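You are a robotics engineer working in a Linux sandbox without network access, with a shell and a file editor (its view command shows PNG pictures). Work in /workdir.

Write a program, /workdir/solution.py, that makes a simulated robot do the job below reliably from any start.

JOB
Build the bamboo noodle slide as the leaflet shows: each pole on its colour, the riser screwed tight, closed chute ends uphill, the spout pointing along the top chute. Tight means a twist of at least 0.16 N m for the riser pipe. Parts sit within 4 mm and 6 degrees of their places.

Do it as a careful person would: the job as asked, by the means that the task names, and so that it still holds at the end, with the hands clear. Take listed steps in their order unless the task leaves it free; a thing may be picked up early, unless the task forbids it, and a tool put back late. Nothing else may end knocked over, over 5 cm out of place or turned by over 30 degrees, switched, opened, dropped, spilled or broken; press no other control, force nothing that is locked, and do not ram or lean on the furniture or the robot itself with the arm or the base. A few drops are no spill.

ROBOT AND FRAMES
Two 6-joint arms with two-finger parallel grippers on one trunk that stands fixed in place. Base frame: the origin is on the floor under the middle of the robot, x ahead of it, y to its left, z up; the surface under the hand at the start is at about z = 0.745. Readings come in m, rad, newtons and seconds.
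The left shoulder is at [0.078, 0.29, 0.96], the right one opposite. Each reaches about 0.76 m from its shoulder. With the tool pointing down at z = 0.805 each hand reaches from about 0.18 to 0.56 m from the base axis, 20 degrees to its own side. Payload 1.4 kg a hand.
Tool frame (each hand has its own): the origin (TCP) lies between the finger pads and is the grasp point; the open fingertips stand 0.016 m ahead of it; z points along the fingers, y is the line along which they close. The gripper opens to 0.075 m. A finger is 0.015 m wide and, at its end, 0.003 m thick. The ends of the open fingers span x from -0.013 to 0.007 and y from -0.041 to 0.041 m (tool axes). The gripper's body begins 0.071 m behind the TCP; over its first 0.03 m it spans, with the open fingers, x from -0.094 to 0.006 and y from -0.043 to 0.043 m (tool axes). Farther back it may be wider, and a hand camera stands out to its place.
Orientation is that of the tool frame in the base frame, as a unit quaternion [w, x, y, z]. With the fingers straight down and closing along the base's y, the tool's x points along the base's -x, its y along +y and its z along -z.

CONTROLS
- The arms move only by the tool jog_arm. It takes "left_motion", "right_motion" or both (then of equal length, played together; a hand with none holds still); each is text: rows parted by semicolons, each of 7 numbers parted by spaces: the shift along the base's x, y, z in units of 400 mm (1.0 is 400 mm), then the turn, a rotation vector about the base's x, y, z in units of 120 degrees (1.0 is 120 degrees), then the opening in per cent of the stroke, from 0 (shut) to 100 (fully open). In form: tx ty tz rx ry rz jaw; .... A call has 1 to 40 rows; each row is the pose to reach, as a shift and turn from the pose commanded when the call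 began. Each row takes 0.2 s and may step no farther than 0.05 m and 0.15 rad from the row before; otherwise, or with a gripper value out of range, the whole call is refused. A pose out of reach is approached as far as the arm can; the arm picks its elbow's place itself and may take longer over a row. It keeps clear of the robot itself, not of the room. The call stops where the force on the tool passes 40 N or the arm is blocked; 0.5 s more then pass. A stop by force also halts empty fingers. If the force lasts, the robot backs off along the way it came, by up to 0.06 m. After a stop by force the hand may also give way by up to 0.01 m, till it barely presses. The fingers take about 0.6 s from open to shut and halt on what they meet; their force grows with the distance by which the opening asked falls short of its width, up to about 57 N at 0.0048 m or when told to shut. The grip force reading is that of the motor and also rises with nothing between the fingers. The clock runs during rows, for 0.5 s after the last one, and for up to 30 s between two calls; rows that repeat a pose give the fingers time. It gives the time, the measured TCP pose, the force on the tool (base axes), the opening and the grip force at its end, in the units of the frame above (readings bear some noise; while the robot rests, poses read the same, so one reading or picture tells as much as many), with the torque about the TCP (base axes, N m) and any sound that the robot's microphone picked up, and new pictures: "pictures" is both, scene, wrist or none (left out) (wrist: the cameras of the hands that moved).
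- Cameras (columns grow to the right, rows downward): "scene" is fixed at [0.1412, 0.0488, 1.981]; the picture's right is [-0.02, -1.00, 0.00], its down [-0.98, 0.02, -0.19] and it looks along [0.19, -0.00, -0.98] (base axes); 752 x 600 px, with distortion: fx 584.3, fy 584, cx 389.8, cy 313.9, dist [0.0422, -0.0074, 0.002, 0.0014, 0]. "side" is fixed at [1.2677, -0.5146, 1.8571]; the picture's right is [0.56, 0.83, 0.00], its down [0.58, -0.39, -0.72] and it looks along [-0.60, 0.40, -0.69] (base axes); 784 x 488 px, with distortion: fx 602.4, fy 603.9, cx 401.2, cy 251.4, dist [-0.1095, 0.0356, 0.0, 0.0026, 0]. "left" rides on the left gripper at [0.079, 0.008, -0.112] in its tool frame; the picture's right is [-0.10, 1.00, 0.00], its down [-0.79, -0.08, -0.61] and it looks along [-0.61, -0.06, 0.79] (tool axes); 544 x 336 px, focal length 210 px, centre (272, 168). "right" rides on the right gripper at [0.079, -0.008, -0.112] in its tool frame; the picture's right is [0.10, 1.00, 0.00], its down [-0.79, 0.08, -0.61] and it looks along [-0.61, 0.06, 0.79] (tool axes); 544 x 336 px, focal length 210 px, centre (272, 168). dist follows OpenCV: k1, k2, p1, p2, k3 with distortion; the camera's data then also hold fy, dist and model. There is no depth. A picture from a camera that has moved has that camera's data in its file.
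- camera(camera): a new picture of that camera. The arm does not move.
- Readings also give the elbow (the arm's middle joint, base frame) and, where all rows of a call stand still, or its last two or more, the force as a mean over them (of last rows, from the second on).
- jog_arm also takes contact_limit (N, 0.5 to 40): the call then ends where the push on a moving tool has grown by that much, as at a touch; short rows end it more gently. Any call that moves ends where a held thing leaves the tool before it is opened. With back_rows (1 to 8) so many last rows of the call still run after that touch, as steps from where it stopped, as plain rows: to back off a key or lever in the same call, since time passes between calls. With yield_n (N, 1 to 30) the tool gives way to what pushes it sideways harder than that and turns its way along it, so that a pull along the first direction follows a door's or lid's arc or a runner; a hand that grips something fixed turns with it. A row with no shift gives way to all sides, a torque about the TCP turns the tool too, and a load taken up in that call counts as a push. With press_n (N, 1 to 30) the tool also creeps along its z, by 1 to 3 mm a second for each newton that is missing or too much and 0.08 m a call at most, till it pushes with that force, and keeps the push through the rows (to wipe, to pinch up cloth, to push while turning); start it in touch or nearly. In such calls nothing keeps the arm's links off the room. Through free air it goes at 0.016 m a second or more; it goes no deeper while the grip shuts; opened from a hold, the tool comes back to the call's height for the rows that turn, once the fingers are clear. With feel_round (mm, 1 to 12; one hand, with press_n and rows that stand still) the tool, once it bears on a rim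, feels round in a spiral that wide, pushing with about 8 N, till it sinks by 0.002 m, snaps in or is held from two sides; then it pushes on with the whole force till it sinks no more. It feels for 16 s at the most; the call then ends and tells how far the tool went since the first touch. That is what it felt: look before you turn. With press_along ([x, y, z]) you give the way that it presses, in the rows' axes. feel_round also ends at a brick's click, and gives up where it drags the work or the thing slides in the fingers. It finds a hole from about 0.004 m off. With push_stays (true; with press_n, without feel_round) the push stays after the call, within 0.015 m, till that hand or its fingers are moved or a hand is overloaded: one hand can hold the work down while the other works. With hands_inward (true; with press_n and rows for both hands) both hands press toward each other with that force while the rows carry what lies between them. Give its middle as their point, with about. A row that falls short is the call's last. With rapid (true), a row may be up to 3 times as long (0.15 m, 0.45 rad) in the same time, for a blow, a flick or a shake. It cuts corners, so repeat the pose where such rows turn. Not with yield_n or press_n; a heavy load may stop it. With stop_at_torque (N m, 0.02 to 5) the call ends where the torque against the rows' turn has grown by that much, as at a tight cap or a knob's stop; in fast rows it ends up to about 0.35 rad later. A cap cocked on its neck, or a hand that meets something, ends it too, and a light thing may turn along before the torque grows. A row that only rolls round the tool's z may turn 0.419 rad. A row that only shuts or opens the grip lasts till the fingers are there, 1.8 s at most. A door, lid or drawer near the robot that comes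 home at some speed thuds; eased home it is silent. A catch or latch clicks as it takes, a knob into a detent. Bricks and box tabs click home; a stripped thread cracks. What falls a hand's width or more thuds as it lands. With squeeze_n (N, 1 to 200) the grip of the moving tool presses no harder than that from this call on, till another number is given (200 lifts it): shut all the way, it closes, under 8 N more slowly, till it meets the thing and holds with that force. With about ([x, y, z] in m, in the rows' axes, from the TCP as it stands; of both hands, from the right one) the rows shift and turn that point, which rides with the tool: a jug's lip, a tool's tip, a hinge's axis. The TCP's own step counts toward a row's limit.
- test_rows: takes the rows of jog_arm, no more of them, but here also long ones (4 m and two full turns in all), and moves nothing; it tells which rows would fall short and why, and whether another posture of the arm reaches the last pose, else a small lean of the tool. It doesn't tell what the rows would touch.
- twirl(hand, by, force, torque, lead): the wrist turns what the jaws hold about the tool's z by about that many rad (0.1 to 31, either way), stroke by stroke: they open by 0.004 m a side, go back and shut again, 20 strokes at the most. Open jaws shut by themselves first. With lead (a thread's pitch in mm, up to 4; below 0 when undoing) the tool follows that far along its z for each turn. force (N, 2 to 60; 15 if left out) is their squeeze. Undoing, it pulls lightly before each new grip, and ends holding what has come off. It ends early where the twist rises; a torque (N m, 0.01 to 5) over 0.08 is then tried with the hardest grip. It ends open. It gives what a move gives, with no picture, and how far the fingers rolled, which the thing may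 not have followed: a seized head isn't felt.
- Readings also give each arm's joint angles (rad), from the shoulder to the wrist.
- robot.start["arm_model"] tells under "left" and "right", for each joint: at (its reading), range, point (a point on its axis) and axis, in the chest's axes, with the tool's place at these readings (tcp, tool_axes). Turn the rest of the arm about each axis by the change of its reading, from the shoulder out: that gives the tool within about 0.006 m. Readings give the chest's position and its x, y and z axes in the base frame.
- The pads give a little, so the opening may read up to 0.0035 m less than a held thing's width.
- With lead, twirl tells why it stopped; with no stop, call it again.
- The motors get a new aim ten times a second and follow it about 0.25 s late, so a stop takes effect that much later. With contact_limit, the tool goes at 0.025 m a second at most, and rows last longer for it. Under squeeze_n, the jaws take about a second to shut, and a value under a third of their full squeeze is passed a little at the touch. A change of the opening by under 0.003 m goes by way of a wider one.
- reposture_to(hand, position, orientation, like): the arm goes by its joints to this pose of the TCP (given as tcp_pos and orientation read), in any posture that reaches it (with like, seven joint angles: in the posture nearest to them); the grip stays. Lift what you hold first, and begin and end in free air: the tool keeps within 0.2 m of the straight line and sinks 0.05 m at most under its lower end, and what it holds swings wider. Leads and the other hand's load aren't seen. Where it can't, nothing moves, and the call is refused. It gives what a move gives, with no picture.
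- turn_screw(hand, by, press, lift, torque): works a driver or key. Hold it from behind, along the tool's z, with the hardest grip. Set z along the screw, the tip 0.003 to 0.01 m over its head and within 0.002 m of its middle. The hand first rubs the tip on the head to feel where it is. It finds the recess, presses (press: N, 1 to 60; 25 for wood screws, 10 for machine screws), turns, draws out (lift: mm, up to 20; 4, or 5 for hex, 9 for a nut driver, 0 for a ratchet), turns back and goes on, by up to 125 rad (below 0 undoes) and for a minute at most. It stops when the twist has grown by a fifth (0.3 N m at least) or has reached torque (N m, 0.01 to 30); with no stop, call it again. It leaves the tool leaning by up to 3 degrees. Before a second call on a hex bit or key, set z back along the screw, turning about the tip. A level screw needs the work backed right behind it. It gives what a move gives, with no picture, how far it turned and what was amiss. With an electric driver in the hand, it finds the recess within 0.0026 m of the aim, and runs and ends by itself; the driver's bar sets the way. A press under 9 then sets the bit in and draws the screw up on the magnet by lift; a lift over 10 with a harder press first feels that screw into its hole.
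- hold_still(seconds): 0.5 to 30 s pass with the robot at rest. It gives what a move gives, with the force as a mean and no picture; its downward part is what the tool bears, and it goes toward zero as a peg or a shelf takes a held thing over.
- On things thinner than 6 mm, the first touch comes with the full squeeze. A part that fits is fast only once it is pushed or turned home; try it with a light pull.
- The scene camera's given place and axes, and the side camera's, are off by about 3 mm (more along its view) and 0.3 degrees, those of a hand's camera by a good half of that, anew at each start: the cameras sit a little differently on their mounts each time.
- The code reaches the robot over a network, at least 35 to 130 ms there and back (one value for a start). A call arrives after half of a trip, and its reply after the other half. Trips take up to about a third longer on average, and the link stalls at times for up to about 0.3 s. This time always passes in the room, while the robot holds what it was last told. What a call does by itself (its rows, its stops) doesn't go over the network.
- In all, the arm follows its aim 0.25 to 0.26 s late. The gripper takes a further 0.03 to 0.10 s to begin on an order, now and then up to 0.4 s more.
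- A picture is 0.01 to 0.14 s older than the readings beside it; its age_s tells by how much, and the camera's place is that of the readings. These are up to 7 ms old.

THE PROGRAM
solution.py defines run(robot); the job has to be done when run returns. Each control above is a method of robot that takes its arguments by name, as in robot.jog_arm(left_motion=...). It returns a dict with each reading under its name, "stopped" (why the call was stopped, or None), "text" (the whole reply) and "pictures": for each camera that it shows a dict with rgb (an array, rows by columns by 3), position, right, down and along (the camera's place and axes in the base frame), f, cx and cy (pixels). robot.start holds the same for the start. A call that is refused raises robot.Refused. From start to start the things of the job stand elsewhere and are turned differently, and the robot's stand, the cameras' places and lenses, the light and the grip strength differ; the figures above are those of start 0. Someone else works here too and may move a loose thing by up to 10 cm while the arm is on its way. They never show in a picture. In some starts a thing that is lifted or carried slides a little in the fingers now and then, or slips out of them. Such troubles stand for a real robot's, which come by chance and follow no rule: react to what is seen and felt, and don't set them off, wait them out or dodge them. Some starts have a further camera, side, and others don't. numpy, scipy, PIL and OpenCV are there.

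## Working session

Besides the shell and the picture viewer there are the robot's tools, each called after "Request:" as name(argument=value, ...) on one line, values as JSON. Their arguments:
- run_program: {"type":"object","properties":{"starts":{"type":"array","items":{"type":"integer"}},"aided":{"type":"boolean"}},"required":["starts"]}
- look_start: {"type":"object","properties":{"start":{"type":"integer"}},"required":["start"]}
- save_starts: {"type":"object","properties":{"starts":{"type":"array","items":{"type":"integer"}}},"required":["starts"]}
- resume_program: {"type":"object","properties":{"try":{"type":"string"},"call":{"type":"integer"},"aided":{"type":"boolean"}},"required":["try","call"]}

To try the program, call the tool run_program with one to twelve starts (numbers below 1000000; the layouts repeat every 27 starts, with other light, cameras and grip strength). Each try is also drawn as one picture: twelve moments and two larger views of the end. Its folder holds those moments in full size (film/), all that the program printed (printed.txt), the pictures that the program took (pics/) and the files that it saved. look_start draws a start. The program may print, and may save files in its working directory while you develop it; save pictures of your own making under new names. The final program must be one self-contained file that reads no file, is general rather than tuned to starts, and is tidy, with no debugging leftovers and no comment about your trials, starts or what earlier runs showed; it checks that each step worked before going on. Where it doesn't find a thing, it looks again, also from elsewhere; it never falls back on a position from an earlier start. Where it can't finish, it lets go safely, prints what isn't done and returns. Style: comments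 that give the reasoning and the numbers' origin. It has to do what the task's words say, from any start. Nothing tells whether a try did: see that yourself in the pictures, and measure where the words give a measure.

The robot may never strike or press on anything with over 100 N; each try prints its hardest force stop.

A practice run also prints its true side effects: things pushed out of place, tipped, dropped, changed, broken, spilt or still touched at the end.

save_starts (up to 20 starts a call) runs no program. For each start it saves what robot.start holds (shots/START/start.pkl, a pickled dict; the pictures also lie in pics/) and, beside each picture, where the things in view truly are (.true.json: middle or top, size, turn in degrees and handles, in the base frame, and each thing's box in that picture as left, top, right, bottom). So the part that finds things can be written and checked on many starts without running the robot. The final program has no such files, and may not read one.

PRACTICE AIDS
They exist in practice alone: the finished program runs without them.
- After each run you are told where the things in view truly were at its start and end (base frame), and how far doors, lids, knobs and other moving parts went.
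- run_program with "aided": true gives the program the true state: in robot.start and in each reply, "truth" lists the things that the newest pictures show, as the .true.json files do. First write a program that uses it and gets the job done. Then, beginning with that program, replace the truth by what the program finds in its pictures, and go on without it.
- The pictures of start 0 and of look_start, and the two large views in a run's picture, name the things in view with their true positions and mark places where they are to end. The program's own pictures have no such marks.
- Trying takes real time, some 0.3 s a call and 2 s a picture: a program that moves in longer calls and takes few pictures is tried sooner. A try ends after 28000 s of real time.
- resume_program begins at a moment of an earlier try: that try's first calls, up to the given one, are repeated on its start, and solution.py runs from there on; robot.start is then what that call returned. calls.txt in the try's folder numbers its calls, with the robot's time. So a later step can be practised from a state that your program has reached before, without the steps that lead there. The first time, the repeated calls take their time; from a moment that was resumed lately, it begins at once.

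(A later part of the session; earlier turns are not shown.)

```bash
cd /workdir && cat m/10_geometry.py m/20_shapes.py
```

```text
"""Builds the bamboo noodle slide with two soft arms.

The arms truly lie some millimetres and degrees from where they are read, so nothing is done by
dead reckoning. One Kalman filter holds the arms' errors, the cameras' mounts and the pose of every
part; each picture corrects it by matching the outlines of the parts' models to the picture's edges.
A planner picks hand, grip and way for each part, and every step is checked by sight or by feel.

Lengths are in metres and angles in radians. A pose is a 4 x 4 matrix; most functions also take
stacks of them.
"""
import copy
import math
from collections import namedtuple
from contextlib import contextmanager
from itertools import islice, permutations

import cv2
import numpy as np
from scipy.ndimage import minimum_filter1d
from scipy.spatial.transform import Rotation

PI = math.pi
DEG = PI / 180
UP = np.array([0.0, 0.0, 1.0])
TABLE_Z = 0.745
STROKE = 0.075


# ---------------------------------------------------------------------------------------- geometry

def norm(v):
    return np.linalg.norm(v, axis=-1)


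def unit(v):
    return v / np.maximum(norm(v)[..., None], 1e-12)


def turn(axis, angle):
    """Pose that turns about the x (0), y (1) or z (2) axis."""
    angle = np.asarray(angle, float)
    T = np.zeros(angle.shape + (4, 4))
    i, j = (axis + 1) % 3, (axis + 2) % 3
    T[..., axis, axis] = T[..., 3, 3] = 1
    T[..., i, i] = T[..., j, j] = np.cos(angle)
    T[..., j, i] = np.sin(angle)
    T[..., i, j] = -T[..., j, i]
    return T


def shift(x=0.0, y=0.0, z=0.0):
    p = np.stack(np.broadcast_arrays(x, y, z), -1)
    T = np.tile(np.eye(4), p.shape[:-1] + (1, 1))
    T[..., :3, 3] = p
    return T


def pose(R, p):
    T = np.eye(4)
    T[:3, :3], T[:3, 3] = R, p
    return T


def inv(T):
    out = np.array(T)
    out[..., :3, :3] = np.swapaxes(T[..., :3, :3], -1, -2)
    out[..., :3, 3:] = -out[..., :3, :3] @ T[..., :3, 3:]
    return out


def apply(T, points):
    points = np.asarray(points, float)
    if points.ndim == 1:
        return T[..., :3, :3] @ points + T[..., :3, 3]
    return points @ np.swapaxes(T[..., :3, :3], -1, -2) + T[..., None, :3, 3]


def rotvec(T):
    return Rotation.from_matrix(T[..., :3, :3]).as_rotvec()


def twist(x):
    """Pose reached by a screw motion: a shift and a rotation vector, to second order in the shift."""
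    v, w = x[..., :3], x[..., 3:]
    T = shift(*np.moveaxis(v + np.cross(w, v) / 2, -1, 0))
    T[..., :3, :3] = Rotation.from_rotvec(w).as_matrix()
    return T


def untwist(T):
    return np.r_[T[:3, 3], rotvec(T)]


def adjoint(T):
    """Carries a small twist from the frame T into the frame that T is given in."""
    A = np.zeros((6, 6))
    A[:3, :3] = A[3:, 3:] = T[:3, :3]
    A[:3, 3:] = np.cross(T[:3, 3], T[:3, :3].T).T
    return A


def between(A, B, share):
    """The pose that lies this share of the straight way from A to B."""
    w = rotvec(B @ inv(A))
    R = Rotation.from_rotvec(w * share).as_matrix() @ A[:3, :3]
    return pose(R, A[:3, 3] + share * (B[:3, 3] - A[:3, 3]))


def angle_between(a, b):
    return np.arccos(np.clip((unit(a) * unit(b)).sum(-1), -1, 1))


def wrap(angle, period=2 * PI):
    return (angle + period / 2) % period - period / 2


def heading(T):
    return np.arctan2(T[..., 1, 0], T[..., 0, 0])


def stand_up(T, axis=UP, about=(0, 0, 0)):
    """T, tipped about one of its points by the least angle that lays its z along the axis."""
    w = unit(np.cross(T[:3, 2], axis)) * angle_between(T[:3, 2], axis)
    at = shift(*apply(T, about))
    return at @ twist(np.r_[0, 0, 0, w]) @ inv(at) @ T


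def levelled(T, rest, about):
    """The pose "rest", slid and turned on its level so that one of its points comes under that of T."""
    a, b = apply(rest, about), apply(T, about)
    return shift(b[0], b[1]) @ turn(2, heading(T @ inv(rest))) @ shift(-a[0], -a[1]) @ rest


def along(a, b):
    """A frame in the middle between a and b, with its z toward b."""
    a, b = np.asarray(a, float), np.asarray(b, float)
    z = unit(b - a)
    x = unit(np.cross(z, np.eye(3)[np.abs(z).argmin()]))
    return pose(np.c_[x, np.cross(z, x), z], (a + b) / 2)


def grid(*ranges):
    """All combinations of the values, as one flat array for each range."""
    return [g.ravel() for g in np.meshgrid(*ranges, indexing="ij")]


def spread(*sigmas):
    return np.diag(np.square(np.hstack(sigmas)))


def aim(yaw, tilt, roll=0.0):
    """Tool that points down, then is tilted by this much toward the heading yaw."""
    return turn(2, yaw) @ turn(1, PI - np.asarray(tilt)) @ turn(2, roll)


# ------------------------------------------------------------------------------------------ models

# Colour of each material relative to the grey bench top, which cancels a camera's colour cast:
# log(red / green), log(green / blue), their tolerances, and the range of log(green) from shade to
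# full light. None stands for a surface of unknown colour.
COLOURS = {
    "any": None,
    "robot": None,
    "bench": (0.01, 0.01, 0.05, 0.06, -0.80, 0.30),
    "board": (0.335, 0.355, 0.07, 0.09, -0.65, 0.25),
    "wood": (0.11, 0.25, 0.05, 0.08, -0.55, 0.70),
    "red": (1.05, 0.09, 0.25, 0.18, -1.45, -0.50),
    "white": (-0.03, -0.03, 0.06, 0.08, 0.05, 0.90),
    "blue": (-0.45, -0.61, 0.18, 0.18, -0.95, -0.10),
    "black": (-0.01, 0.00, 0.09, 0.12, -1.65, -0.50),
    "yellow": (0.13, 1.08, 0.08, 0.30, -0.20, 0.70),
    "brass": (0.21, 0.60, 0.10, 0.22, -0.85, 0.55),
    "green": (-0.17, 0.57, 0.07, 0.16, -1.00, 0.40),
    "cane": (0.03, 0.27, 0.04, 0.08, -0.25, 0.75),
    "pith": (0.02, 0.23, 0.04, 0.08, 0.10, 0.85),
    "rack": (0.15, 0.30, 0.05, 0.08, -0.70, 0.25),
    "hoop": (0.50, 0.50, 0.25, 0.25, -1.30, 0.00),
    "wicker": (0.15, 0.42, 0.05, 0.10, -0.75, 0.50),
    "paper": (0.00, 0.01, 0.04, 0.06, 0.00, 1.00),
}
MATERIAL = {name: i for i, name in enumerate(COLOURS)}
ANY, ROBOT, BENCH = MATERIAL["any"], MATERIAL["robot"], MATERIAL["bench"]


def loft(rings, paints, ends, cap=None):
    """Closed mesh through rings of equally many points: (points, triangles, materials).

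    A paint is the material of one band, or a list with one for each of its panels."""
    rings = np.asarray(rings, float)
    k, n = rings.shape[:2]
    faces, names = [], []
    for i in range(k - 1):
        for j in range(n):
            a, b = i * n + j, i * n + (j + 1) % n
            faces += [(a, b, b + n), (a, b + n, a + n)]
            names += [paints[i] if isinstance(paints[i], str) else paints[i][j]] * 2
    for t in cap or [(0, j, j + 1) for j in range(1, n - 1)]:
        faces += [t[::-1], tuple((k - 1) * n + v for v in t)]
        names += ends
    return rings.reshape(-1, 3), np.array(faces), np.array([MATERIAL[m] for m in names])


def lathe(profile, paints, ends, n=20):
    a = np.arange(n) * 2 * PI / n
    return loft([np.c_[r * np.cos(a), r * np.sin(a), np.full(n, z)] for r, z in profile], paints, ends)


def rod(r, z0, z1, paint, n=16):
    return lathe([(r, z0), (r, z1)], [paint], [paint] * 2, n)


def dowel(r, z0, z1, chamfer, paint):
    return lathe([(r, z0), (r, z1 - chamfer), (r - chamfer, z1)], [paint] * 2, [paint] * 2, 16)


def box(lo, hi, paint):
    ring = [(lo[0], lo[1]), (hi[0], lo[1]), (hi[0], hi[1]), (lo[0], hi[1])]
    return loft([[(x, y, z) for x, y in ring] for z in (lo[2], hi[2])], [paint], [paint] * 2)


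def trough(under, over, x0, x1, outside, inside, rim):
    """Prism along x between a lower and an upper line of (y, z) points."""
    n = len(under)
    ring = list(under) + list(over)[::-1]
    cap = [t for j in range(n - 1) for t in ((j, j + 1, 2 * n - 2 - j), (j, 2 * n - 2 - j, 2 * n - 1 - j))]
    panels = [outside] * (n - 1) + [rim] + [inside] * (n - 1) + [rim]
    return loft([[(x, y, z) for y, z in ring] for x in (x0, x1)], [panels], [rim] * 2, cap)


def moved(T, piece):
    return (apply(T, piece[0]),) + piece[1:]


class Shape:
    """A mesh with its edges, for predicting how a thing looks."""

    def __init__(self, *pieces):
        first = np.cumsum([0] + [len(p[0]) for p in pieces])
        self.points = np.vstack([p[0] for p in pieces])
        self.faces = np.vstack([p[1] + k for p, k in zip(pieces, first)])
        self.paint = np.concatenate([p[2] for p in pieces])
        t = self.points[self.faces]
        doubled = np.cross(t[:, 1] - t[:, 0], t[:, 2] - t[:, 0])
        self.normals, self.areas = unit(doubled), norm(doubled) / 2
        self.levels = (self.normals * t[:, 0]).sum(1)
        edges = np.sort(np.vstack([self.faces[:, k] for k in ([0, 1], [1, 2], [2, 0])]), 1)
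        order = np.lexsort(edges.T)
        edges, sides = edges[order][::2], np.tile(np.arange(len(t)), 3)[order].reshape(-1, 2)
        flat = (self.normals[sides[:, 0]] * self.normals[sides[:, 1]]).sum(1)
        repainted = self.paint[sides[:, 0]] != self.paint[sides[:, 1]]
        keep = (flat < 0.9999) | repainted
        self.edges, self.sides, self.sharp = edges[keep], sides[keep], ((flat < 0.8) | repainted)[keep]
        self.middle = (self.points.min(0) + self.points.max(0)) / 2
        self.radius = norm(self.points - self.middle).max()

    def scatter(self, n):
        """Evenly strewn surface points with their normals and materials, and the area of each."""
        total = np.cumsum(self.areas)
        k = np.searchsorted(total, (np.arange(n) + 0.5) / n * total[-1])
        weights = np.random.default_rng(0).dirichlet(np.ones(3), n)
        points = np.einsum("nk,nkc->nc", weights, self.points[self.faces[k]])
        return points, self.normals[k], self.paint[k], total[-1] / n


# What must not be hit is described more coarsely: a solid is a box around the frame T, with its
# upright edges rounded by "corner" and all of it padded. What moves is a set of balls (x, y, z, r).
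Solid = namedtuple("Solid", "T half corner pad")


def block(lo, hi, T=np.eye(4)):
    lo, hi = np.array(lo, float), np.array(hi, float)
    return Solid(T @ shift(*(lo + hi) / 2), (hi - lo) / 2, 0.0, 0.0)


def drum(r, z0, z1, x=0.0, y=0.0):
    return Solid(shift(x, y, (z0 + z1) / 2), np.array([r, r, (z1 - z0) / 2]), r, 0.0)


def beads(a, b, r):
    n = int(math.dist(a, b) / r) + 2
    return np.c_[np.linspace(a, b, n), np.full(n, r)]


def wreath(radius, z, r, n=16):
    a = np.arange(n) * 2 * PI / n
    return np.c_[radius * np.cos(a), radius * np.sin(a), np.full(n, z), np.full(n, r)]


# Places on the board, from the middle of its top, with x away from the robot and y to the left.
# These and the parts' sizes below are the kit's own dimensions.
PEGS = {"red": (-0.078, -0.1385), "white": (-0.0054, -0.155), "blue": (0.0842, -0.155),
        "black": (0.088, -0.0706), "yellow": (0.088, 0.0983)}
STUD, TUB_SEAT, POST = (0.088, 0.1842), (-0.052, 0.108), (-0.078, 0.0007)
BOARD_THICK, PEG_HIGH, FLANGE_HIGH, STUD_HIGH, POST_HIGH = 0.017, 0.026, 0.004, 0.016, 0.057
POLE_LONG = {"red": 0.073, "white": 0.119, "blue": 0.13, "black": 0.1757, "yellow": 0.196}
PIN_HIGH, RISER_LONG, NIPPLE_HIGH = 0.013, 0.261, 0.014
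CHUTE_LONG = {"short": 0.19, "medium": 0.27, "long": 0.30}
CHUTE_DEEP, SADDLE_HIGH, TUB_HIGH, STRAINER_HIGH, RIM_THICK = 0.024, 0.0178, 0.048, 0.025, 0.008
RACK_THICK, FEET = 0.0195, 0.002
RACK_SLOTS = {"blue": (-0.03, 0.06), "red": (-0.03, 0.0), "white": (-0.03, -0.06),
              "yellow": (0.03, 0.06), "riser": (0.03, 0.0), "black": (0.03, -0.06)}


class Kind:
    """All that is known of a sort of thing before it is seen. Its frame is at its foot, z up."""

    def __init__(self, pieces, solids, balls=None, period=2 * PI, grips=(), falls=(), upright=np.eye(4), skews=(0,)):
        self.pieces, self.shape, self.solids, self.balls = pieces, Shape(*pieces), solids, balls
        self.period = period          # it looks the same after this turn about z; 0 if it is round
        self.copies = turn(2, np.arange(0, 2 * PI - 0.01, period or 15 * DEG))
        self.grips = list(grips)
        self.skews = np.array(skews)  # turns about z that the closing jaws take out of it
        self.rests = [upright] + [shift(z=-apply(T, self.shape.points)[:, 2].min()) @ T for T in falls]

    def like(self, T, other):
        """The pose T; that of a round thing is turned about its axis to match the other pose."""
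        return T if self.period else T @ turn(2, -heading(inv(other) @ T))


# A way to hold a thing: the tool's pose in the thing's frame, the width between the pads, the
# opening to come in with, and how much worse it is than the best way.
Grip = namedtuple("Grip", "T width opening cost")


def degrees(first, last, step=15):
    return np.arange(first, last + 1, step) * DEG


def pinch(point, yaw, tilt, beyond, width, opening, cost):
    """The grip whose fingertips, 16 mm ahead of the TCP, reach this far beyond the point."""
    return Grip(shift(*point) @ aim(yaw, tilt) @ shift(0.002, 0, beyond - 0.016), width, opening, cost)


def pipe_grips(top, width):
    """Across the pipe, at some depth under its top; the hand can only come from above near the top."""
    depths = np.arange(0.012, top - 0.035, 0.025)
    return [pinch((0, 0, top - d), 0, t, 0.013, width, 0.05, abs(t - 0.7) * 0.3 + 2 * d)
            for d in depths for t in degrees(-15, 135) if d < 0.02 or t > 0.7]


def fork_piece():
    half = [(0.0115, SADDLE_HIGH), (0.0232, 0.0274), (0.0289, 0.04), (0.034, 0.04)]
    over = [(-y, z) for y, z in half[::-1]] + half
    return trough([(y, 0) for y, _ in over], over, -0.011, 0.011, "wood", "wood", "wood")


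def fork_kind():
    balls = np.vstack([beads((0, -0.024, 0.01), (0, 0.024, 0.01), 0.013),
                       [(0, 0.027, 0.03, 0.013), (0, -0.027, 0.03, 0.013)]])
    # Best are the flat faces under the saddle. A fork that is hard to reach is pinched by its near
    # horn, or across its ends, which fit the jaws with only 3.5 mm to spare on each side.
    tilts = sorted({*degrees(-165, 180), *degrees(-52.5, 52.5)})
    grips = [pinch((0, 0, 0.0095 + 0.007 * abs(math.sin(t))), PI / 2, t, 0.006, 0.022, 0.04, 0.3 * abs(t)) for t in tilts]
    grips += [pinch((0, -0.026 * np.sign(t), 0.024), PI / 2, t, 0.005, 0.022, 0.04, 1 + 0.3 * abs(t)) for t in tilts if t]
    grips += [pinch((0, 0, z), 0, t, 0.005, 0.068, STROKE, 1 + 30 * z + 0.3 * abs(t)) for t in tilts for z in (0.018, 0.031)]
    return Kind([fork_piece()], [block((-0.011, -0.034, 0), (0.011, 0.034, 0.04))], balls, PI, grips,
                [turn(1, PI / 2), turn(0, PI), turn(0, PI / 2)], skews=degrees(-30, 30))


def board_kind():
    plate = (-0.125, -0.21, -BOARD_THICK), (0.125, 0.21, 0)
    post = (-0.02, -0.011, 0), (0.02, 0.011, POST_HIGH)
    pieces = [box(*plate, "board"), moved(shift(*POST), box(*post, "wood")),
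              moved(shift(*POST, POST_HIGH) @ turn(2, PI / 2), fork_piece()),
              moved(shift(*STUD), rod(0.018, 0, FLANGE_HIGH, "brass", 20)),
              moved(shift(*STUD), dowel(0.0075, FLANGE_HIGH, STUD_HIGH, 0.0006, "brass"))]
    solids = [block(*plate), drum(0.009, 0, STUD_HIGH, *STUD),
              block((-0.034, -0.011, 0), (0.034, 0.011, POST_HIGH + 0.04), shift(*POST))]
    for colour, at in PEGS.items():
        pieces += [moved(shift(*at), rod(0.021, 0, 0.0003, colour, 24)),
                   moved(shift(*at), dowel(0.0085, 0.0003, PEG_HIGH, 0.0014, "wood"))]
        solids.append(drum(0.009, 0, PEG_HIGH, *at))
    solids.append(block((0.125, 0.176, -0.017), (0.141, 0.192, 0)))      # the hose fitting
    for k in range(4):
        cleat, T = ((0.0685, -0.01, 0), (0.0739, 0.01, 0.0082)), shift(*TUB_SEAT) @ turn(2, (k + 0.5) * PI / 2)
        pieces.append(moved(T, box(*cleat, "wood")))
        solids.append(block(*cleat, T))
    # It is slid by its post. A hand that points along the push bends least.
    grips = [pinch((*POST, z), 0, t, 0.01, 0.022, 0.045, 10 * z - 0.5 * t) for z in (0.035, 0.05, 0.065) for t in degrees(-15, 45)]
    return Kind(pieces, solids, grips=grips, upright=shift(z=BOARD_THICK + FEET))


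def pole_kind(colour):
    top, r, band = POLE_LONG[colour], 0.0146, 0.0153
    low, high = top - 0.024, top - 0.007
    profile = [(r, 0), (r, low), (band, low + 0.0001), (band, high - 0.0001), (r, high), (r, top)]
    pieces = [lathe(profile, ["green", colour, colour, colour, "green"], ["green", "pith"]),
              dowel(0.005, top, top + PIN_HIGH, 0.001, "wood")]
    solids = [drum(0.015, 0, top), drum(0.005, top, top + PIN_HIGH)]
    return Kind(pieces, solids, beads((0, 0, 0.012), (0, 0, top), 0.016), 0, pipe_grips(top, 0.03),
                [turn(1, PI / 2)])


def riser_kind():
    r, top = 0.0155, RISER_LONG
    pieces = [lathe([(0.0162, 0), (0.0162, 0.0237), (r, 0.024), (r, top)], ["brass", "brass", "green"], ["brass", "green"]),
              dowel(0.007, top, top + NIPPLE_HIGH, 0.001, "brass")]
    solids = [drum(r, 0, top), drum(0.008, top, top + NIPPLE_HIGH)]
    return Kind(pieces, solids, beads((0, 0, 0.012), (0, 0, top), 0.017), 0, pipe_grips(top, 0.031),
                [turn(1, PI / 2)])


def wall_grips(radius, z, width, slope):
    """One finger inside the wall and one outside, along its slope; its curve makes a tilt costly."""
    grips = [(side, pinch((0, 0, 0), 0, t, 0.008, width, width + 0.024, t * t)) for side in (1, -1) for t in degrees(-30, 45)]
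    return [grip._replace(T=shift(0, side * radius, z) @ turn(0, -side * slope) @ grip.T) for side, grip in grips]


def tub_kind():
    heights = [0, 0.011, 0.015, 0.0335, 0.0375, TUB_HIGH]
    profile = [(0.0646 + 0.035 * z, z) for z in heights] + [(0.0608, TUB_HIGH), (0.0608, 0.006)]
    paints = ["wood", "hoop", "wood", "hoop", "wood", "wood", "wood"]
    return Kind([lathe(profile, paints, ["wood", "wood"], 32)], [drum(0.066, 0, TUB_HIGH)],
                np.vstack([wreath(0.05, 0.014, 0.018), wreath(0.05, 0.034, 0.018)]), 0,
                wall_grips(0.063, TUB_HIGH - 0.012, 0.006, 0), [turn(0, PI)])


def strainer_kind():
    top, under = STRAINER_HIGH, STRAINER_HIGH - RIM_THICK
    profile = [(0.049, 0), (0.0568, under), (0.0674, under), (0.0674, top), (0.056, top), (0.0475, 0.0045)]
    return Kind([lathe(profile, ["wicker"] * 5, ["wicker"] * 2, 32)], [drum(0.068, 0, top)],
                wreath(0.055, 0.012, 0.014, 20), 0, wall_grips(0.0617, top, 0.0114, 12 * DEG), [turn(0, PI)])


def spout_kind():
    root, tip = (0.012, 0, 0.0233), (0.068, 0, 0.0164)
    half = math.dist(root, tip) / 2
    pieces = [lathe([(0.016, 0), (0.016, 0.034), (0.0148, 0.034)], ["green"] * 2, ["green", "pith"]),
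              moved(along(root, tip), rod(0.006, -half, half, "green", 12))]
    solids = [drum(0.016, 0, 0.034), block((0, -0.006, 0.014), (0.069, 0.006, 0.028))]
    balls = np.vstack([(0, 0, 0.017, 0.021), beads((0.02, 0, 0.021), (0.064, 0, 0.021), 0.008)])
    grips = [pinch((0, 0, 0.019), a + b, t, 0.011, 0.032, 0.05, 0.5 * abs(a) + 0.2 * abs(t))
             for a in degrees(-30, 30) for b in (0, PI) for t in degrees(-165, 180)]
    return Kind(pieces, solids, balls, grips=grips, falls=[turn(0, PI / 2), turn(0, -PI / 2), turn(0, PI)])


def chute_kind(size):
    """Half a cane along x, closed at its end toward -x."""
    end, a = CHUTE_LONG[size] / 2, np.linspace(-PI / 2, PI / 2, 9)
    under = list(zip(0.0262 * np.sin(a), CHUTE_DEEP - 0.026 * np.cos(a)))
    over = list(zip(0.0208 * np.sin(a), CHUTE_DEEP - 0.0208 * np.cos(a)))
    wall = [(y, min(z, 0.0229)) for y, z in over]
    pieces = [trough(under, over, -end, end, "green", "cane", "cane"),
              trough(wall, [(y, 0.023) for y, _ in over], -end + 0.0001, -end + 0.007, "wicker", "wicker", "wicker")]
    balls = np.vstack([beads((0.01 - end, y, 0.013), (end - 0.01, y, 0.013), 0.015) for y in (-0.012, 0.012)])
    # Across the rims, where it is widest; away from the middle its weight twists it in the fingers.
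    grips = [pinch((x, 0, 0.019), a, t, 0.011, 0.052, 0.068, 0.2 * abs(t) + 300 * x * x)
             for x in np.arange(-0.075, 0.076, 0.015) for a in (0, PI) for t in degrees(-165, 180)]
    # High up and far out the hand has to lean across it. It then pinches the near wall, where that
    # slopes by 20 degrees.
    for side in (1, -1):
        wall_frame = shift(z=CHUTE_DEEP) @ turn(0, side * 20 * DEG) @ shift(y=-side * 0.023)
        level = [pinch((x, 0, 0), a, t, 0.008, 0.0065, 0.023, 0.6 + 0.3 * abs(t) + 300 * x * x)
                 for x in np.arange(-0.045, 0.046, 0.015) for a in (0, PI) for t in degrees(-45, 45)]
        grips += [grip._replace(T=wall_frame @ grip.T) for grip in level]
    return Kind(pieces, [block((-end, -0.026, 0), (end, 0.026, CHUTE_DEEP))], balls, grips=grips, falls=[turn(0, PI)])


def rack_kind():
    plate = (-0.054, -0.084, FEET), (0.054, 0.084, RACK_THICK)
    pegs = [drum(0.008, 0, RACK_THICK + PEG_HIGH, *at) for at in RACK_SLOTS.values()]
    return Kind([box(*plate, "rack")], [block(*plate)] + pegs)


def leaflet_kind():
    """An A3 sheet that leans back by 30 degrees on a prop."""
    sheet, lean = ((0, -0.21, 0), (0.002, 0.21, 0.297)), turn(1, 30 * DEG)
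    return Kind([moved(lean, box(*sheet, "paper"))],
                [block((-0.004, -0.215, 0), (0.1, 0.215, 0.3), lean), block((0, -0.215, 0), (0.2, 0.215, 0.05))])
```

```bash
cd /workdir && cat m/30_belief.py m/50_world.py m/55_sites.py
```

```text
# ------------------------------------------------------------------------------------------ belief

class Belief:
    """The joint covariance of all small errors; each node keeps its own best values."""

    def __init__(self):
        self.P = np.zeros((0, 0))
        self.nodes = []

    def enrol(self, node, covariance):
        n, k = len(self.P), len(covariance)
        self.P = np.pad(self.P, (0, k))
        self.P[n:, n:] = covariance
        self.nodes.append(node)
        return slice(n, n + k)

    def correct(self, step):
        for node in self.nodes:
            node.correct(step[node.index])



class Body:
    """A thing or a camera, with its pose T in its parent's frame (None: the base frame)."""

    def __init__(self, belief, name, kind=None):
        self.belief, self.name, self.kind = belief, name, kind
        self.index = belief.enrol(self, np.zeros((6, 6)))
        self.parent, self.T = None, None       # T is None as long as the thing is not found
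        self.site = None                       # the site that it was put into
        self.ends_seen = 0.0                   # for a chute: the evidence for which end is the closed one

    def put(self, parent, T, covariance):
        """Starts afresh from this pose in the base frame; the covariance is in the body's frame."""
        self.parent, self.T = parent, T if parent is None else inv(parent.pose()) @ T
        P = self.belief.P
        P[self.index, :] = P[:, self.index] = 0
        P[self.index, self.index] = covariance

    def lay(self, T, slide, swing):
        """Starts afresh from a pose in which it lies on a level surface."""
        self.put(None, T, np.zeros((6, 6)))
        self.loosen(self.lying(slide, swing))

    def loosen(self, covariance):
        self.belief.P[self.index, self.index] += covariance

    def correct(self, step):
        if self.T is not None and step.any():
            self.T = self.T @ twist(step * [1, 1, 1, 1, 1, self.kind is None or self.kind.period > 0])

    def pose(self):
        return self.T if self.parent is None else self.parent.pose() @ self.T

    def root(self):
        """The lowest of the things that it is stacked on."""
        return self.parent.root() if isinstance(self.parent, Body) and self.T is not None else self

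    def on_root(self):
        return np.eye(4) if self.root() is self else self.parent.on_root() @ self.T

    def jacobian(self):
        """How the state moves the body, as a twist about the base frame's origin."""
        J = np.zeros((6, len(self.belief.P))) if self.parent is None else self.parent.jacobian()
        J[:, self.index] += adjoint(self.pose())
        return J

    def own(self, covariance, frame):
        """A covariance about the given frame, expressed in the body's own."""
        A = adjoint(inv(self.pose()) @ frame)
        return A @ covariance @ A.T

    def lying(self, slide, swing):
        """Covariance of a thing that rests on a level surface."""
        middle = shift(*apply(self.pose(), self.kind.shape.middle))
        return self.own(spread(slide, slide, 0.0003, 0.004, 0.004, swing), middle)

    def wobble(self):
        """Covariance of what a touch does to it: a part rocks in its seat, the board slides."""
        return spread(0.0005, 0.0005, 0.0001, 0.008, 0.008, 0.0) if self.parent else self.lying(0.0005, 0.002)


# --------------------------------------------------------------------------------------------- arm

# The chain of robot.start["arm_model"]: each joint's axis and its place on the link before.
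AXES = (2, 1, 1, 1, 0, 2)
LINKS = [shift(), shift(0.02), shift(z=0.264), shift(-0.06, 0, 0.245), shift(z=0.074), shift()]
TOOL = shift(0.044, 0, 0.1663)
LOWEST = np.array([-2.58, -1.5359, 0.0349, -1.5359, -1.5359, -2.0595])
HIGHEST = np.array([2.58, 2.0595, 3.0543, 1.5359, 1.5359, 2.0595])
STIFFNESS = np.array([80, 80, 80, 10, 10, 10])          # N m per rad: the torque read over the lag

# A finger is a slim pyramid with its flat front at x = 0.007: z, x of its back edge, thickness.
FINGER = np.array([(-0.066, -0.09, 0.024), (-0.056, -0.065, 0.025), (-0.04, -0.043, 0.0187),
                   (-0.022, -0.031, 0.0109), (-0.004, -0.02, 0.0052), (0.008, -0.0107, 0.0036),
                   (0.0141, -0.0045, 0.0021)])

# The rest of the arm as rods (link, from, to, radius); link 6 is the tool.
RODS = [(2, (0, -0.015, 0), (0, 0.015, 0), 0.05), (2, (-0.06, 0, 0.02), (-0.06, 0, 0.24), 0.04),
        (3, (0, 0, 0), (0, 0, 0.04), 0.044), (3, (-0.07, 0, 0.074), (0, 0, 0.074), 0.038),
        (6, (-0.044, 0, -0.16), (-0.044, 0, -0.1), 0.034), (6, (-0.01, 0, -0.115), (0.07, 0, -0.118), 0.009),
        (6, (0.083, 0, -0.118), (0.088, 0, -0.122), 0.02)]
UPPER_ARM = (1, (0, 0, -0.06), (0, 0, 0.264), 0.048)


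def finger_shape(side):
    rings = [[(0.007, 0, z), (0.007, side * t, z), (back, side * 0.002, z), (back, 0, z)][::side]
             for z, back, t in FINGER]
    return Shape(loft(rings, ["robot"] * len(FINGER), ["robot"] * 2))


def finger_balls():
    """Balls of the finger on the +y side when the jaws are shut."""
    balls = []
    for z in (0.0135, 0.007, 0.0, -0.009, -0.019, -0.031, -0.044, -0.058):
        back, thick = (np.interp(z, FINGER[:, 0], FINGER[:, k]) for k in (1, 2))
        for share in (0.0, 1.0) if z > 0.005 else (0.0, 0.5, 1.0):
            r = max(thick * (1 - 0.6 * share) / 2, 0.0022)
            balls.append(((0.007 - r) * (1 - share) + (back + r) * share, r, z, r))
    return np.array(balls)


FINGER_SHAPES = {side: finger_shape(side) for side in (1, -1)}
FINGER_BALLS = finger_balls()
# The palm, and the fingers' slide along its back edge, which is what comes lowest on a tilted hand.
PALM_BALLS = np.vstack([[(x, y, -0.081, 0.016) for x in np.linspace(-0.08, -0.008, 4) for y in (-0.034, -0.012, 0.012, 0.034)],
                        beads((-0.092, -0.036, -0.066), (-0.092, 0.036, -0.066), 0.01)])
PALM_SHAPE = Shape(box((-0.09, -0.043, -0.1), (0.011, 0.043, -0.066), "robot"))
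ROD_SHAPES = [(link, Shape(moved(along(a, b), rod(r, -math.dist(a, b) / 2 - r, math.dist(a, b) / 2 + r, "robot", 8))))
              for link, a, b, r in RODS + [UPPER_ARM]]


def hand_balls(opening):
    """The hand in the tool frame; the fingers come first."""
    finger = FINGER_BALLS + [0, opening / 2, 0, 0]
    return np.vstack([finger, finger * [1, -1, 1, 1], PALM_BALLS] + [beads(*r[1:]) for r in RODS if r[0] == 6])


def weight_torques(q):
    """Rough torque of the arm's own weight on each joint; it bends the arm a little."""
    a2, a3, a4 = np.moveaxis(np.cumsum(q[..., 1:4], -1), -1, 0)
    t4 = np.sin(a4) * (0.92 + 0.47 * np.cos(q[..., 4]))
    t3 = t4 + 4.4 * np.sin(a3) - 1.25 * np.cos(a3)
    return np.stack([0 * t3, t3 + 7.4 * np.sin(a2), t3, t4, 0.47 * np.sin(q[..., 4]) * np.cos(a4), 0 * t3], -1)


class Arm:
    """One arm: the readings q, and how the true joints differ from them."""

    OFFSET, FLEX, PLAY, SLOP, BASE = (slice(k, k + 6) for k in range(0, 30, 6))
    SLOP_SIGMA = np.array([0.0016, 0.001, 0.001, 0.002, 0.002, 0.002])

    def __init__(self, belief, name):
        self.belief, self.name = belief, name
        self.side = 1 if name == "left" else -1
        self.shoulder = shift(0.06, 0.3 * self.side, 0.96)
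        # The hand is said to be off by 2 to 6 degrees, most of which sits in the light wrist joints.
        self.errors = np.zeros(30)
        self.errors[self.FLEX] = 0, 0.0006, 0.0005, 0.008, 0.01, 0
        self.errors[self.PLAY] = -0.0007, 0, 0, 0, -0.0011, -0.0017
        self.index = belief.enrol(self, spread(
            (0.012, 0.012, 0.015, 0.04, 0.04, 0.04), (0, 0.0003, 0.0003, 0.004, 0.005, 0),
            (0.001, 0, 0, 0.0007, 0.001, 0.001), self.SLOP_SIGMA, [0.005] * 3, [0.007] * 3))
        self.q, self.lean = None, np.zeros(6)   # lean: the side of its play that each joint lies on
        self.width, self.force, self.moment = STROKE, np.zeros(3), np.zeros(3)
        self.aimed, self.opening = None, STROKE     # the readings and the opening last asked for
        self.load, self.grip = None, None

    def chain(self, q):
        frames, T = [], self.shoulder
        for j, (axis, link) in enumerate(zip(AXES, LINKS)):
            T = T @ link @ turn(axis, q[..., j])
            frames.append(T)
        return np.stack(frames + [T @ TOOL], -3)

    def as_read(self, q):
        return self.chain(q)[..., 6, :, :]

    def base(self):
        return self.shoulder @ twist(self.errors[self.BASE]) @ inv(self.shoulder)

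    def bend(self, q):
        e = self.errors
        return e[self.OFFSET] + e[self.FLEX] * weight_torques(q) + e[self.PLAY] * self.lean + e[self.SLOP]

    def links(self, q):
        return self.base() @ self.chain(q + self.bend(q))

    def pose(self):
        return self.links(self.q)[6]

    def solve(self, T, margin=0.04):
        """Readings that truly bring the tool to T, and whether they keep off the joints' stops."""
        T = inv(self.base() @ self.shoulder) @ T @ inv(TOOL)
        w = T[..., :3, 3]
        q1 = np.arctan2(w[..., 1], w[..., 0])
        M = turn(2, -q1) @ T
        pitch = wrap(np.arctan2(M[..., 0, 2], M[..., 2, 2]) - PI / 2) + PI / 2
        r, z = M[..., 0, 3] - 0.02 - 0.074 * np.sin(pitch), w[..., 2] - 0.074 * np.cos(pitch)
        upper, fore, crank = 0.264, math.hypot(0.06, 0.245), math.atan2(0.06, 0.245)
        cosine = (r * r + z * z - upper ** 2 - fore ** 2) / (2 * upper * fore)
        elbow = np.arccos(np.clip(cosine, -1, 1))
        q2 = np.arctan2(r, z) - np.arctan2(fore * np.sin(elbow), upper + fore * np.cos(elbow))
        q = np.stack([q1, q2, elbow + crank, pitch - q2 - elbow - crank,
                      -np.arcsin(np.clip(M[..., 1, 2], -1, 1)), np.arctan2(M[..., 1, 0], M[..., 1, 1])], -1)
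        q = q - self.bend(q - self.bend(q))
        return q, (q[..., 2] > crank + 0.15 + 3 * margin) & (elbow > 0) & (self.slack(q) > margin) & (M[..., 0, 3] > 0.065)

    @staticmethod
    def slack(q):
        return np.minimum(q - LOWEST, HIGHEST - q).min(-1)

    def screws(self, frames):
        """Twist about the base frame's origin that each joint causes."""
        axes = np.array([frames[j][:3, axis] for j, axis in enumerate(AXES)])
        return np.c_[np.cross(frames[:6, :3, 3], axes), axes].T

    def give(self, q, force):
        """How far the command has to lead the joints for the tool to push with this force."""
        frames = self.chain(q)
        return force @ (adjoint(shift(*-frames[6][:3, 3])) @ self.screws(frames))[:3] / STIFFNESS

    def jacobian(self):
        S = self.screws(self.links(self.q))
        J = np.zeros((6, len(self.belief.P)))
        J[:, self.index] = np.hstack([S, S * weight_torques(self.q), S * self.lean, S, adjoint(self.shoulder)])
        return J

    def correct(self, step):
        self.errors += step

    def read(self, reply):
        j, s = reply[self.name + "_joint angles"], -self.side
        q = np.array([s * j[0], j[1], j[3], j[4], s * (j[5] - PI / 2), s * j[6]])
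        # Angles come rounded to 1 mrad, the tool's place to 0.1 mm: the latter sharpens the former.
        frames = self.chain(q)
        J = (adjoint(shift(*-frames[6][:3, 3])) @ self.screws(frames))[:3]
        q += J.T @ np.linalg.solve(J @ J.T + 0.01 * np.eye(3), reply[self.name + "_tcp_pos"] - frames[6][:3, 3])
        if self.q is None:
            self.aimed = q
        elif np.abs(q - self.q).max() > 0.0015:
            # What the model leaves out changes as the joints travel, so it is forgotten bit by bit.
            self.lean = np.clip(self.lean + (q - self.q) / 0.01, -1, 1)
            keep = np.exp(-np.abs(q - self.q) / 0.3 - np.abs(q - self.q).max() / 0.6 - 0.02)
            k, P = np.arange(self.index.start, self.index.stop)[self.SLOP], self.belief.P
            self.errors[self.SLOP] *= keep
            P[k, :] *= keep[:, None]
            P[:, k] *= keep
            P[k, k] += (1 - keep ** 2) * self.SLOP_SIGMA ** 2
        self.q, self.width = q, reply[self.name + "_gripper_width"]
        self.force = np.array(reply.get(self.name + "_mean force", reply[self.name + "_wrist_force"]))
        self.moment = np.array(reply[self.name + "_moment"])

    def fingers(self):
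        return [(FINGER_SHAPES[s], self.pose() @ shift(y=s * self.width / 2)) for s in (1, -1)]

    def hull(self, with_camera):
        frames = self.links(self.q)
        shapes = ROD_SHAPES if with_camera else ROD_SHAPES[:-3] + ROD_SHAPES[-1:]
        return [(PALM_SHAPE, frames[6])] + [(shape, frames[link]) for link, shape in shapes]


# ------------------------------------------------------------------------------------------- world

BENCH_SHAPE = Shape(box((0.15, -0.7, 0.7), (0.85, 1.0, TABLE_Z), "bench"))
SHELF = (-0.2, -0.44, 0.796), (0.166, 0.44, 0.858)      # the arms stand on it; it overhangs the bench
SHELF_SHAPE = Shape(box(*SHELF, "robot"))


class World:
    """The robot and the things around it, as far as they are known."""

    def __init__(self, start):
        self.belief = belief = Belief()
        self.arms = [Arm(belief, "left"), Arm(belief, "right")]
        self.read(start)
        self.surveying = True
        self.cameras = {}
        for name, picture in start["pictures"].items():
            camera = self.cameras[name] = Body(belief, name)
            camera.grey, camera.greys, camera.looks = None, [], 0
            arm = {a.name: a for a in self.arms}.get(name)
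            if arm:
                mount = inv(arm.as_read(arm.q)) @ given_pose(picture)
                camera.put(arm, arm.pose() @ mount, spread([0.002] * 3, [0.003] * 3))
                arm.camera = camera
            else:
                camera.put(None, given_pose(picture), spread(0.003, 0.003, 0.005, [0.004] * 3))
        self.board, self.rack, self.leaflet, self.riser, self.tub, self.strainer, self.spout = (
            Body(belief, name, kind()) for name, kind in (
                ("board", board_kind), ("rack", rack_kind), ("leaflet", leaflet_kind), ("riser", riser_kind),
                ("tub", tub_kind), ("strainer", strainer_kind), ("spout", spout_kind)))
        self.poles = {c: Body(belief, c + " pole", pole_kind(c)) for c in PEGS}
        self.chutes = {s: Body(belief, s + " chute", chute_kind(s)) for s in CHUTE_LONG}
        self.forks = [Body(belief, "fork", fork_kind()) for _ in PEGS]
        self.things = [self.board, self.rack, self.leaflet, self.riser, self.tub, self.strainer, self.spout,
                       *self.poles.values(), *self.chutes.values(), *self.forks]
        for name, pipe in {**self.poles, "riser": self.riser}.items():
            pipe.parent, pipe.T = self.rack, shift(*RACK_SLOTS[name], RACK_THICK)
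            pipe.loosen(spread(0.0007, 0.0007, 0.0003, 0.008, 0.008, 0))

    def read(self, reply):
        for arm in self.arms:
            arm.read(reply)

    def other(self, arm):
        return self.arms[arm is self.arms[0]]

    def known(self, but=()):
        return [b for b in self.things if b.root().T is not None and b not in but]

    def robot_shapes(self, camera):
        fingers = [f for arm in self.arms for f in arm.fingers()]
        return fingers + [s for arm in self.arms for s in arm.hull(arm is not camera.parent)]

    def rays(self, view, first):
        return Rays(view, first + view.robot + [(BENCH_SHAPE, np.eye(4)), (SHELF_SHAPE, np.eye(4))])

    def scenery(self, but=()):
        return [(b.kind.shape, b.pose()) for b in self.known(but)]

    def balance(self, view):
        """Learns the camera's colour for the bench: the commonest near-grey where it should be."""
        bare = self.rays(view, self.scenery()).image(6)[1] == BENCH
        L = np.log(cv2.blur(view.rgb, (3, 3))[::6, ::6][bare] + 4)
        chroma, middle = -np.diff(L), np.zeros(2)
        for width in (0.22, 0.12, 0.07):
            near = (norm(chroma - middle) < width) & (L[:, 1] > 3.6) & (L[:, 1] < 5.2)
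            if near.sum() < 30:
                break
            middle = np.median(chroma[near], 0)
        else:
            level = np.percentile(L[near, 1], 60)
            view.camera.greys.append((near.sum(), level + middle[0], level, level - middle[1]))
        greys = np.array(view.camera.greys or [(1, 4.4, 4.4, 4.4)])
        view.camera.grey = np.average(greys[:, 1:], 0, greys[:, 0]).astype(np.float32)

    def view(self, name, picture):
        view = View(picture, self.cameras[name])
        view.robot, view.camera.lens = self.robot_shapes(view.camera), view
        if len(view.camera.greys) < 8:
            self.balance(view)
        return view

    def observe(self, view):
        """Corrects the whole belief by a picture of the present moment."""
        camera, belief, bodies = view.camera, self.belief, self.known()
        taken = np.zeros(len(belief.P))
        camera.looks += 1
        reach, doubted = 30, set()
        for last in (False, False, False, True):
            view.T, view.robot = camera.pose(), self.robot_shapes(camera)
            shapes = self.scenery()
            rays = self.rays(view, shapes)
            nodes = list(enumerate(bodies))
            if camera.parent and camera.looks <= 4:
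                # Its own fingers show how a hand's camera sits on its mount.
                first = len(bodies) + 2 * self.arms.index(camera.parent)
                nodes += [(first, camera.parent), (first + 1, camera.parent)]
            pairs = [(node, Trace(rays, i, *(shapes + view.robot)[i])) for i, node in nodes if node not in doubted]
            pairs = [(node, trace) for node, trace in pairs if trace.count >= 8]
            if not pairs:
                return view
            back, moves = adjoint(inv(view.T)), camera.jacobian()
            step, loss, ys = align([t for _, t in pairs], [back @ (node.jacobian() - moves) for node, _ in pairs],
                                   belief.P, taken, reach)
            belief.correct(step - taken)
            taken = step
            widest = max(trace.reach for _, trace in pairs)
            reach = max(2, widest / 3)
            for (node, trace), y in zip(pairs, ys):
                hits, count = trace.confirmed(y)
                view.seen[node] = hits, count
            failed = {node for node, _ in pairs if node in bodies and view.seen[node][0] < 0.3 * view.seen[node][1]}
            if widest < 4:
                if not failed:
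                    break
                doubted |= failed
        belief.P -= loss
        belief.P = (belief.P + belief.P.T) / 2
        view.T = camera.pose()
        return view

    def foresee(self, arm, q, bodies, A):
        """The variance of A times the state that would be left after a look from this posture."""
        camera, known, P = arm.camera, self.known(), self.belief.P
        now, arm.q = arm.q, q
        view = copy.copy(camera.lens)
        view.T, view.robot = camera.pose(), self.robot_shapes(camera)
        rays, moves = self.rays(view, self.scenery()), camera.jacobian()
        arm.q = now
        for body in bodies:
            trace = Trace(rays, known.index(body), body.kind.shape, body.pose())
            if trace.count >= 8:
                JP = np.pad(adjoint(inv(view.T)) @ (body.jacobian() - moves), ((0, 1), (0, 0)))
                S, JP = JP @ P @ JP.T + trace.floor, JP @ P
                H = (trace.J.T * trace.weight * trace.telling / 2) @ trace.J
                P = P - JP.T @ np.linalg.solve(np.eye(7) + H @ S, H) @ JP
        return np.trace(A @ P @ A.T)
# ------------------------------------------------------------------------------------------- sites

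class Site:
    """Where a part belongs: a pose on a support, and how far it slides down into it."""

    def __init__(self, support, local, depth, threaded=False):
        self.support, self.local, self.depth, self.threaded = support, local, depth, threaded
        self.tries, self.tight = 0, False

    def pose(self):
        return self.local if self.support is None else self.support.pose() @ self.local

    def miss(self, part):
        """The part's pose in the site's frame, turned to the nearest of the ways that look alike."""
        m = inv(self.pose()) @ part.pose()
        yaw = heading(m)
        return m @ turn(2, (wrap(yaw, part.kind.period) if part.kind.period else 0.0) - yaw)

    def doubt(self, part):
        """How the state moves the part against the site, as a twist about the part's foot."""
        J = part.jacobian() - (0 if self.support is None else self.support.jacobian())
        return adjoint(inv(part.pose())) @ J


# The leaflet's chutes in its order: the upper and the lower fork that each lies in, and how far its
# closed end stands out uphill of the upper one in the leaflet's plan.
RUNS = {"medium": ("red", "post", 0.049), "short": ("blue", "white", 0.035), "long": ("yellow", "black", 0.05)}


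def chute_place(size):
    upper, lower, overhang = RUNS[size]
    a, b = (np.r_[PEGS.get(k, POST), POLE_LONG.get(k, POST_HIGH) + SADDLE_HIGH] for k in (upper, lower))
    slope = math.asin(unit(a - b)[2])
    # It rests on the downhill edge of each saddle, 11 mm from the saddle's middle.
    frame = shift(*a + 0.011 * math.tan(slope) * UP) @ turn(2, math.atan2(*(b - a)[1::-1])) @ turn(1, slope)
    return frame @ shift(CHUTE_LONG[size] / 2 - (overhang + CHUTE_DEEP * math.sin(slope)) / math.cos(slope))


@contextmanager
def as_built(steps):
    """Lets the parts of these steps seem to be in their sites for a while."""
    pairs = [(site, parts[k % len(parts)]) for step in steps for k, (site, parts) in enumerate(step)]
    now = [(part.parent, part.T) for _, part in pairs]
    for site, part in pairs:
        part.parent, part.T = site.support, site.local
    yield
    for (_, part), (parent, T) in zip(pairs, now):
        part.parent, part.T = parent, T


def leaflet_steps(world):
    """The leaflet's steps in order. Each lists its sites, and for each site the parts that fit it."""
    board = world.board
    riser = [(Site(board, shift(*STUD, FLANGE_HIGH), STUD_HIGH - FLANGE_HIGH, True), [world.riser])]
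    # The tall poles stand farthest away and come first, so that no hand has to reach over a near one.
    order = sorted(PEGS, key=POLE_LONG.get, reverse=True)
    ways = {c: turn(2, heading(chute_place(size))) for size, run in RUNS.items() for c in run[:2]}
    poles = [(Site(board, shift(*PEGS[c]), PEG_HIGH), [world.poles[c]]) for c in order]
    forks = [(Site(world.poles[c], shift(z=POLE_LONG[c]) @ ways[c], PIN_HIGH), world.forks) for c in order]
    tub = [(Site(board, shift(*TUB_SEAT), 0.008), [world.tub])]
    strainer = [(Site(world.tub, shift(z=TUB_HIGH - STRAINER_HIGH + RIM_THICK), STRAINER_HIGH - RIM_THICK), [world.strainer])]
    chutes = [[(Site(board, chute_place(size), 0.01), [world.chutes[size]])] for size in RUNS]
    spout = [(Site(world.riser, shift(z=RISER_LONG) @ turn(2, heading(chute_place("long"))), NIPPLE_HIGH), [world.spout])]
    return [riser, poles, forks, tub, strainer, *chutes, spout]
```

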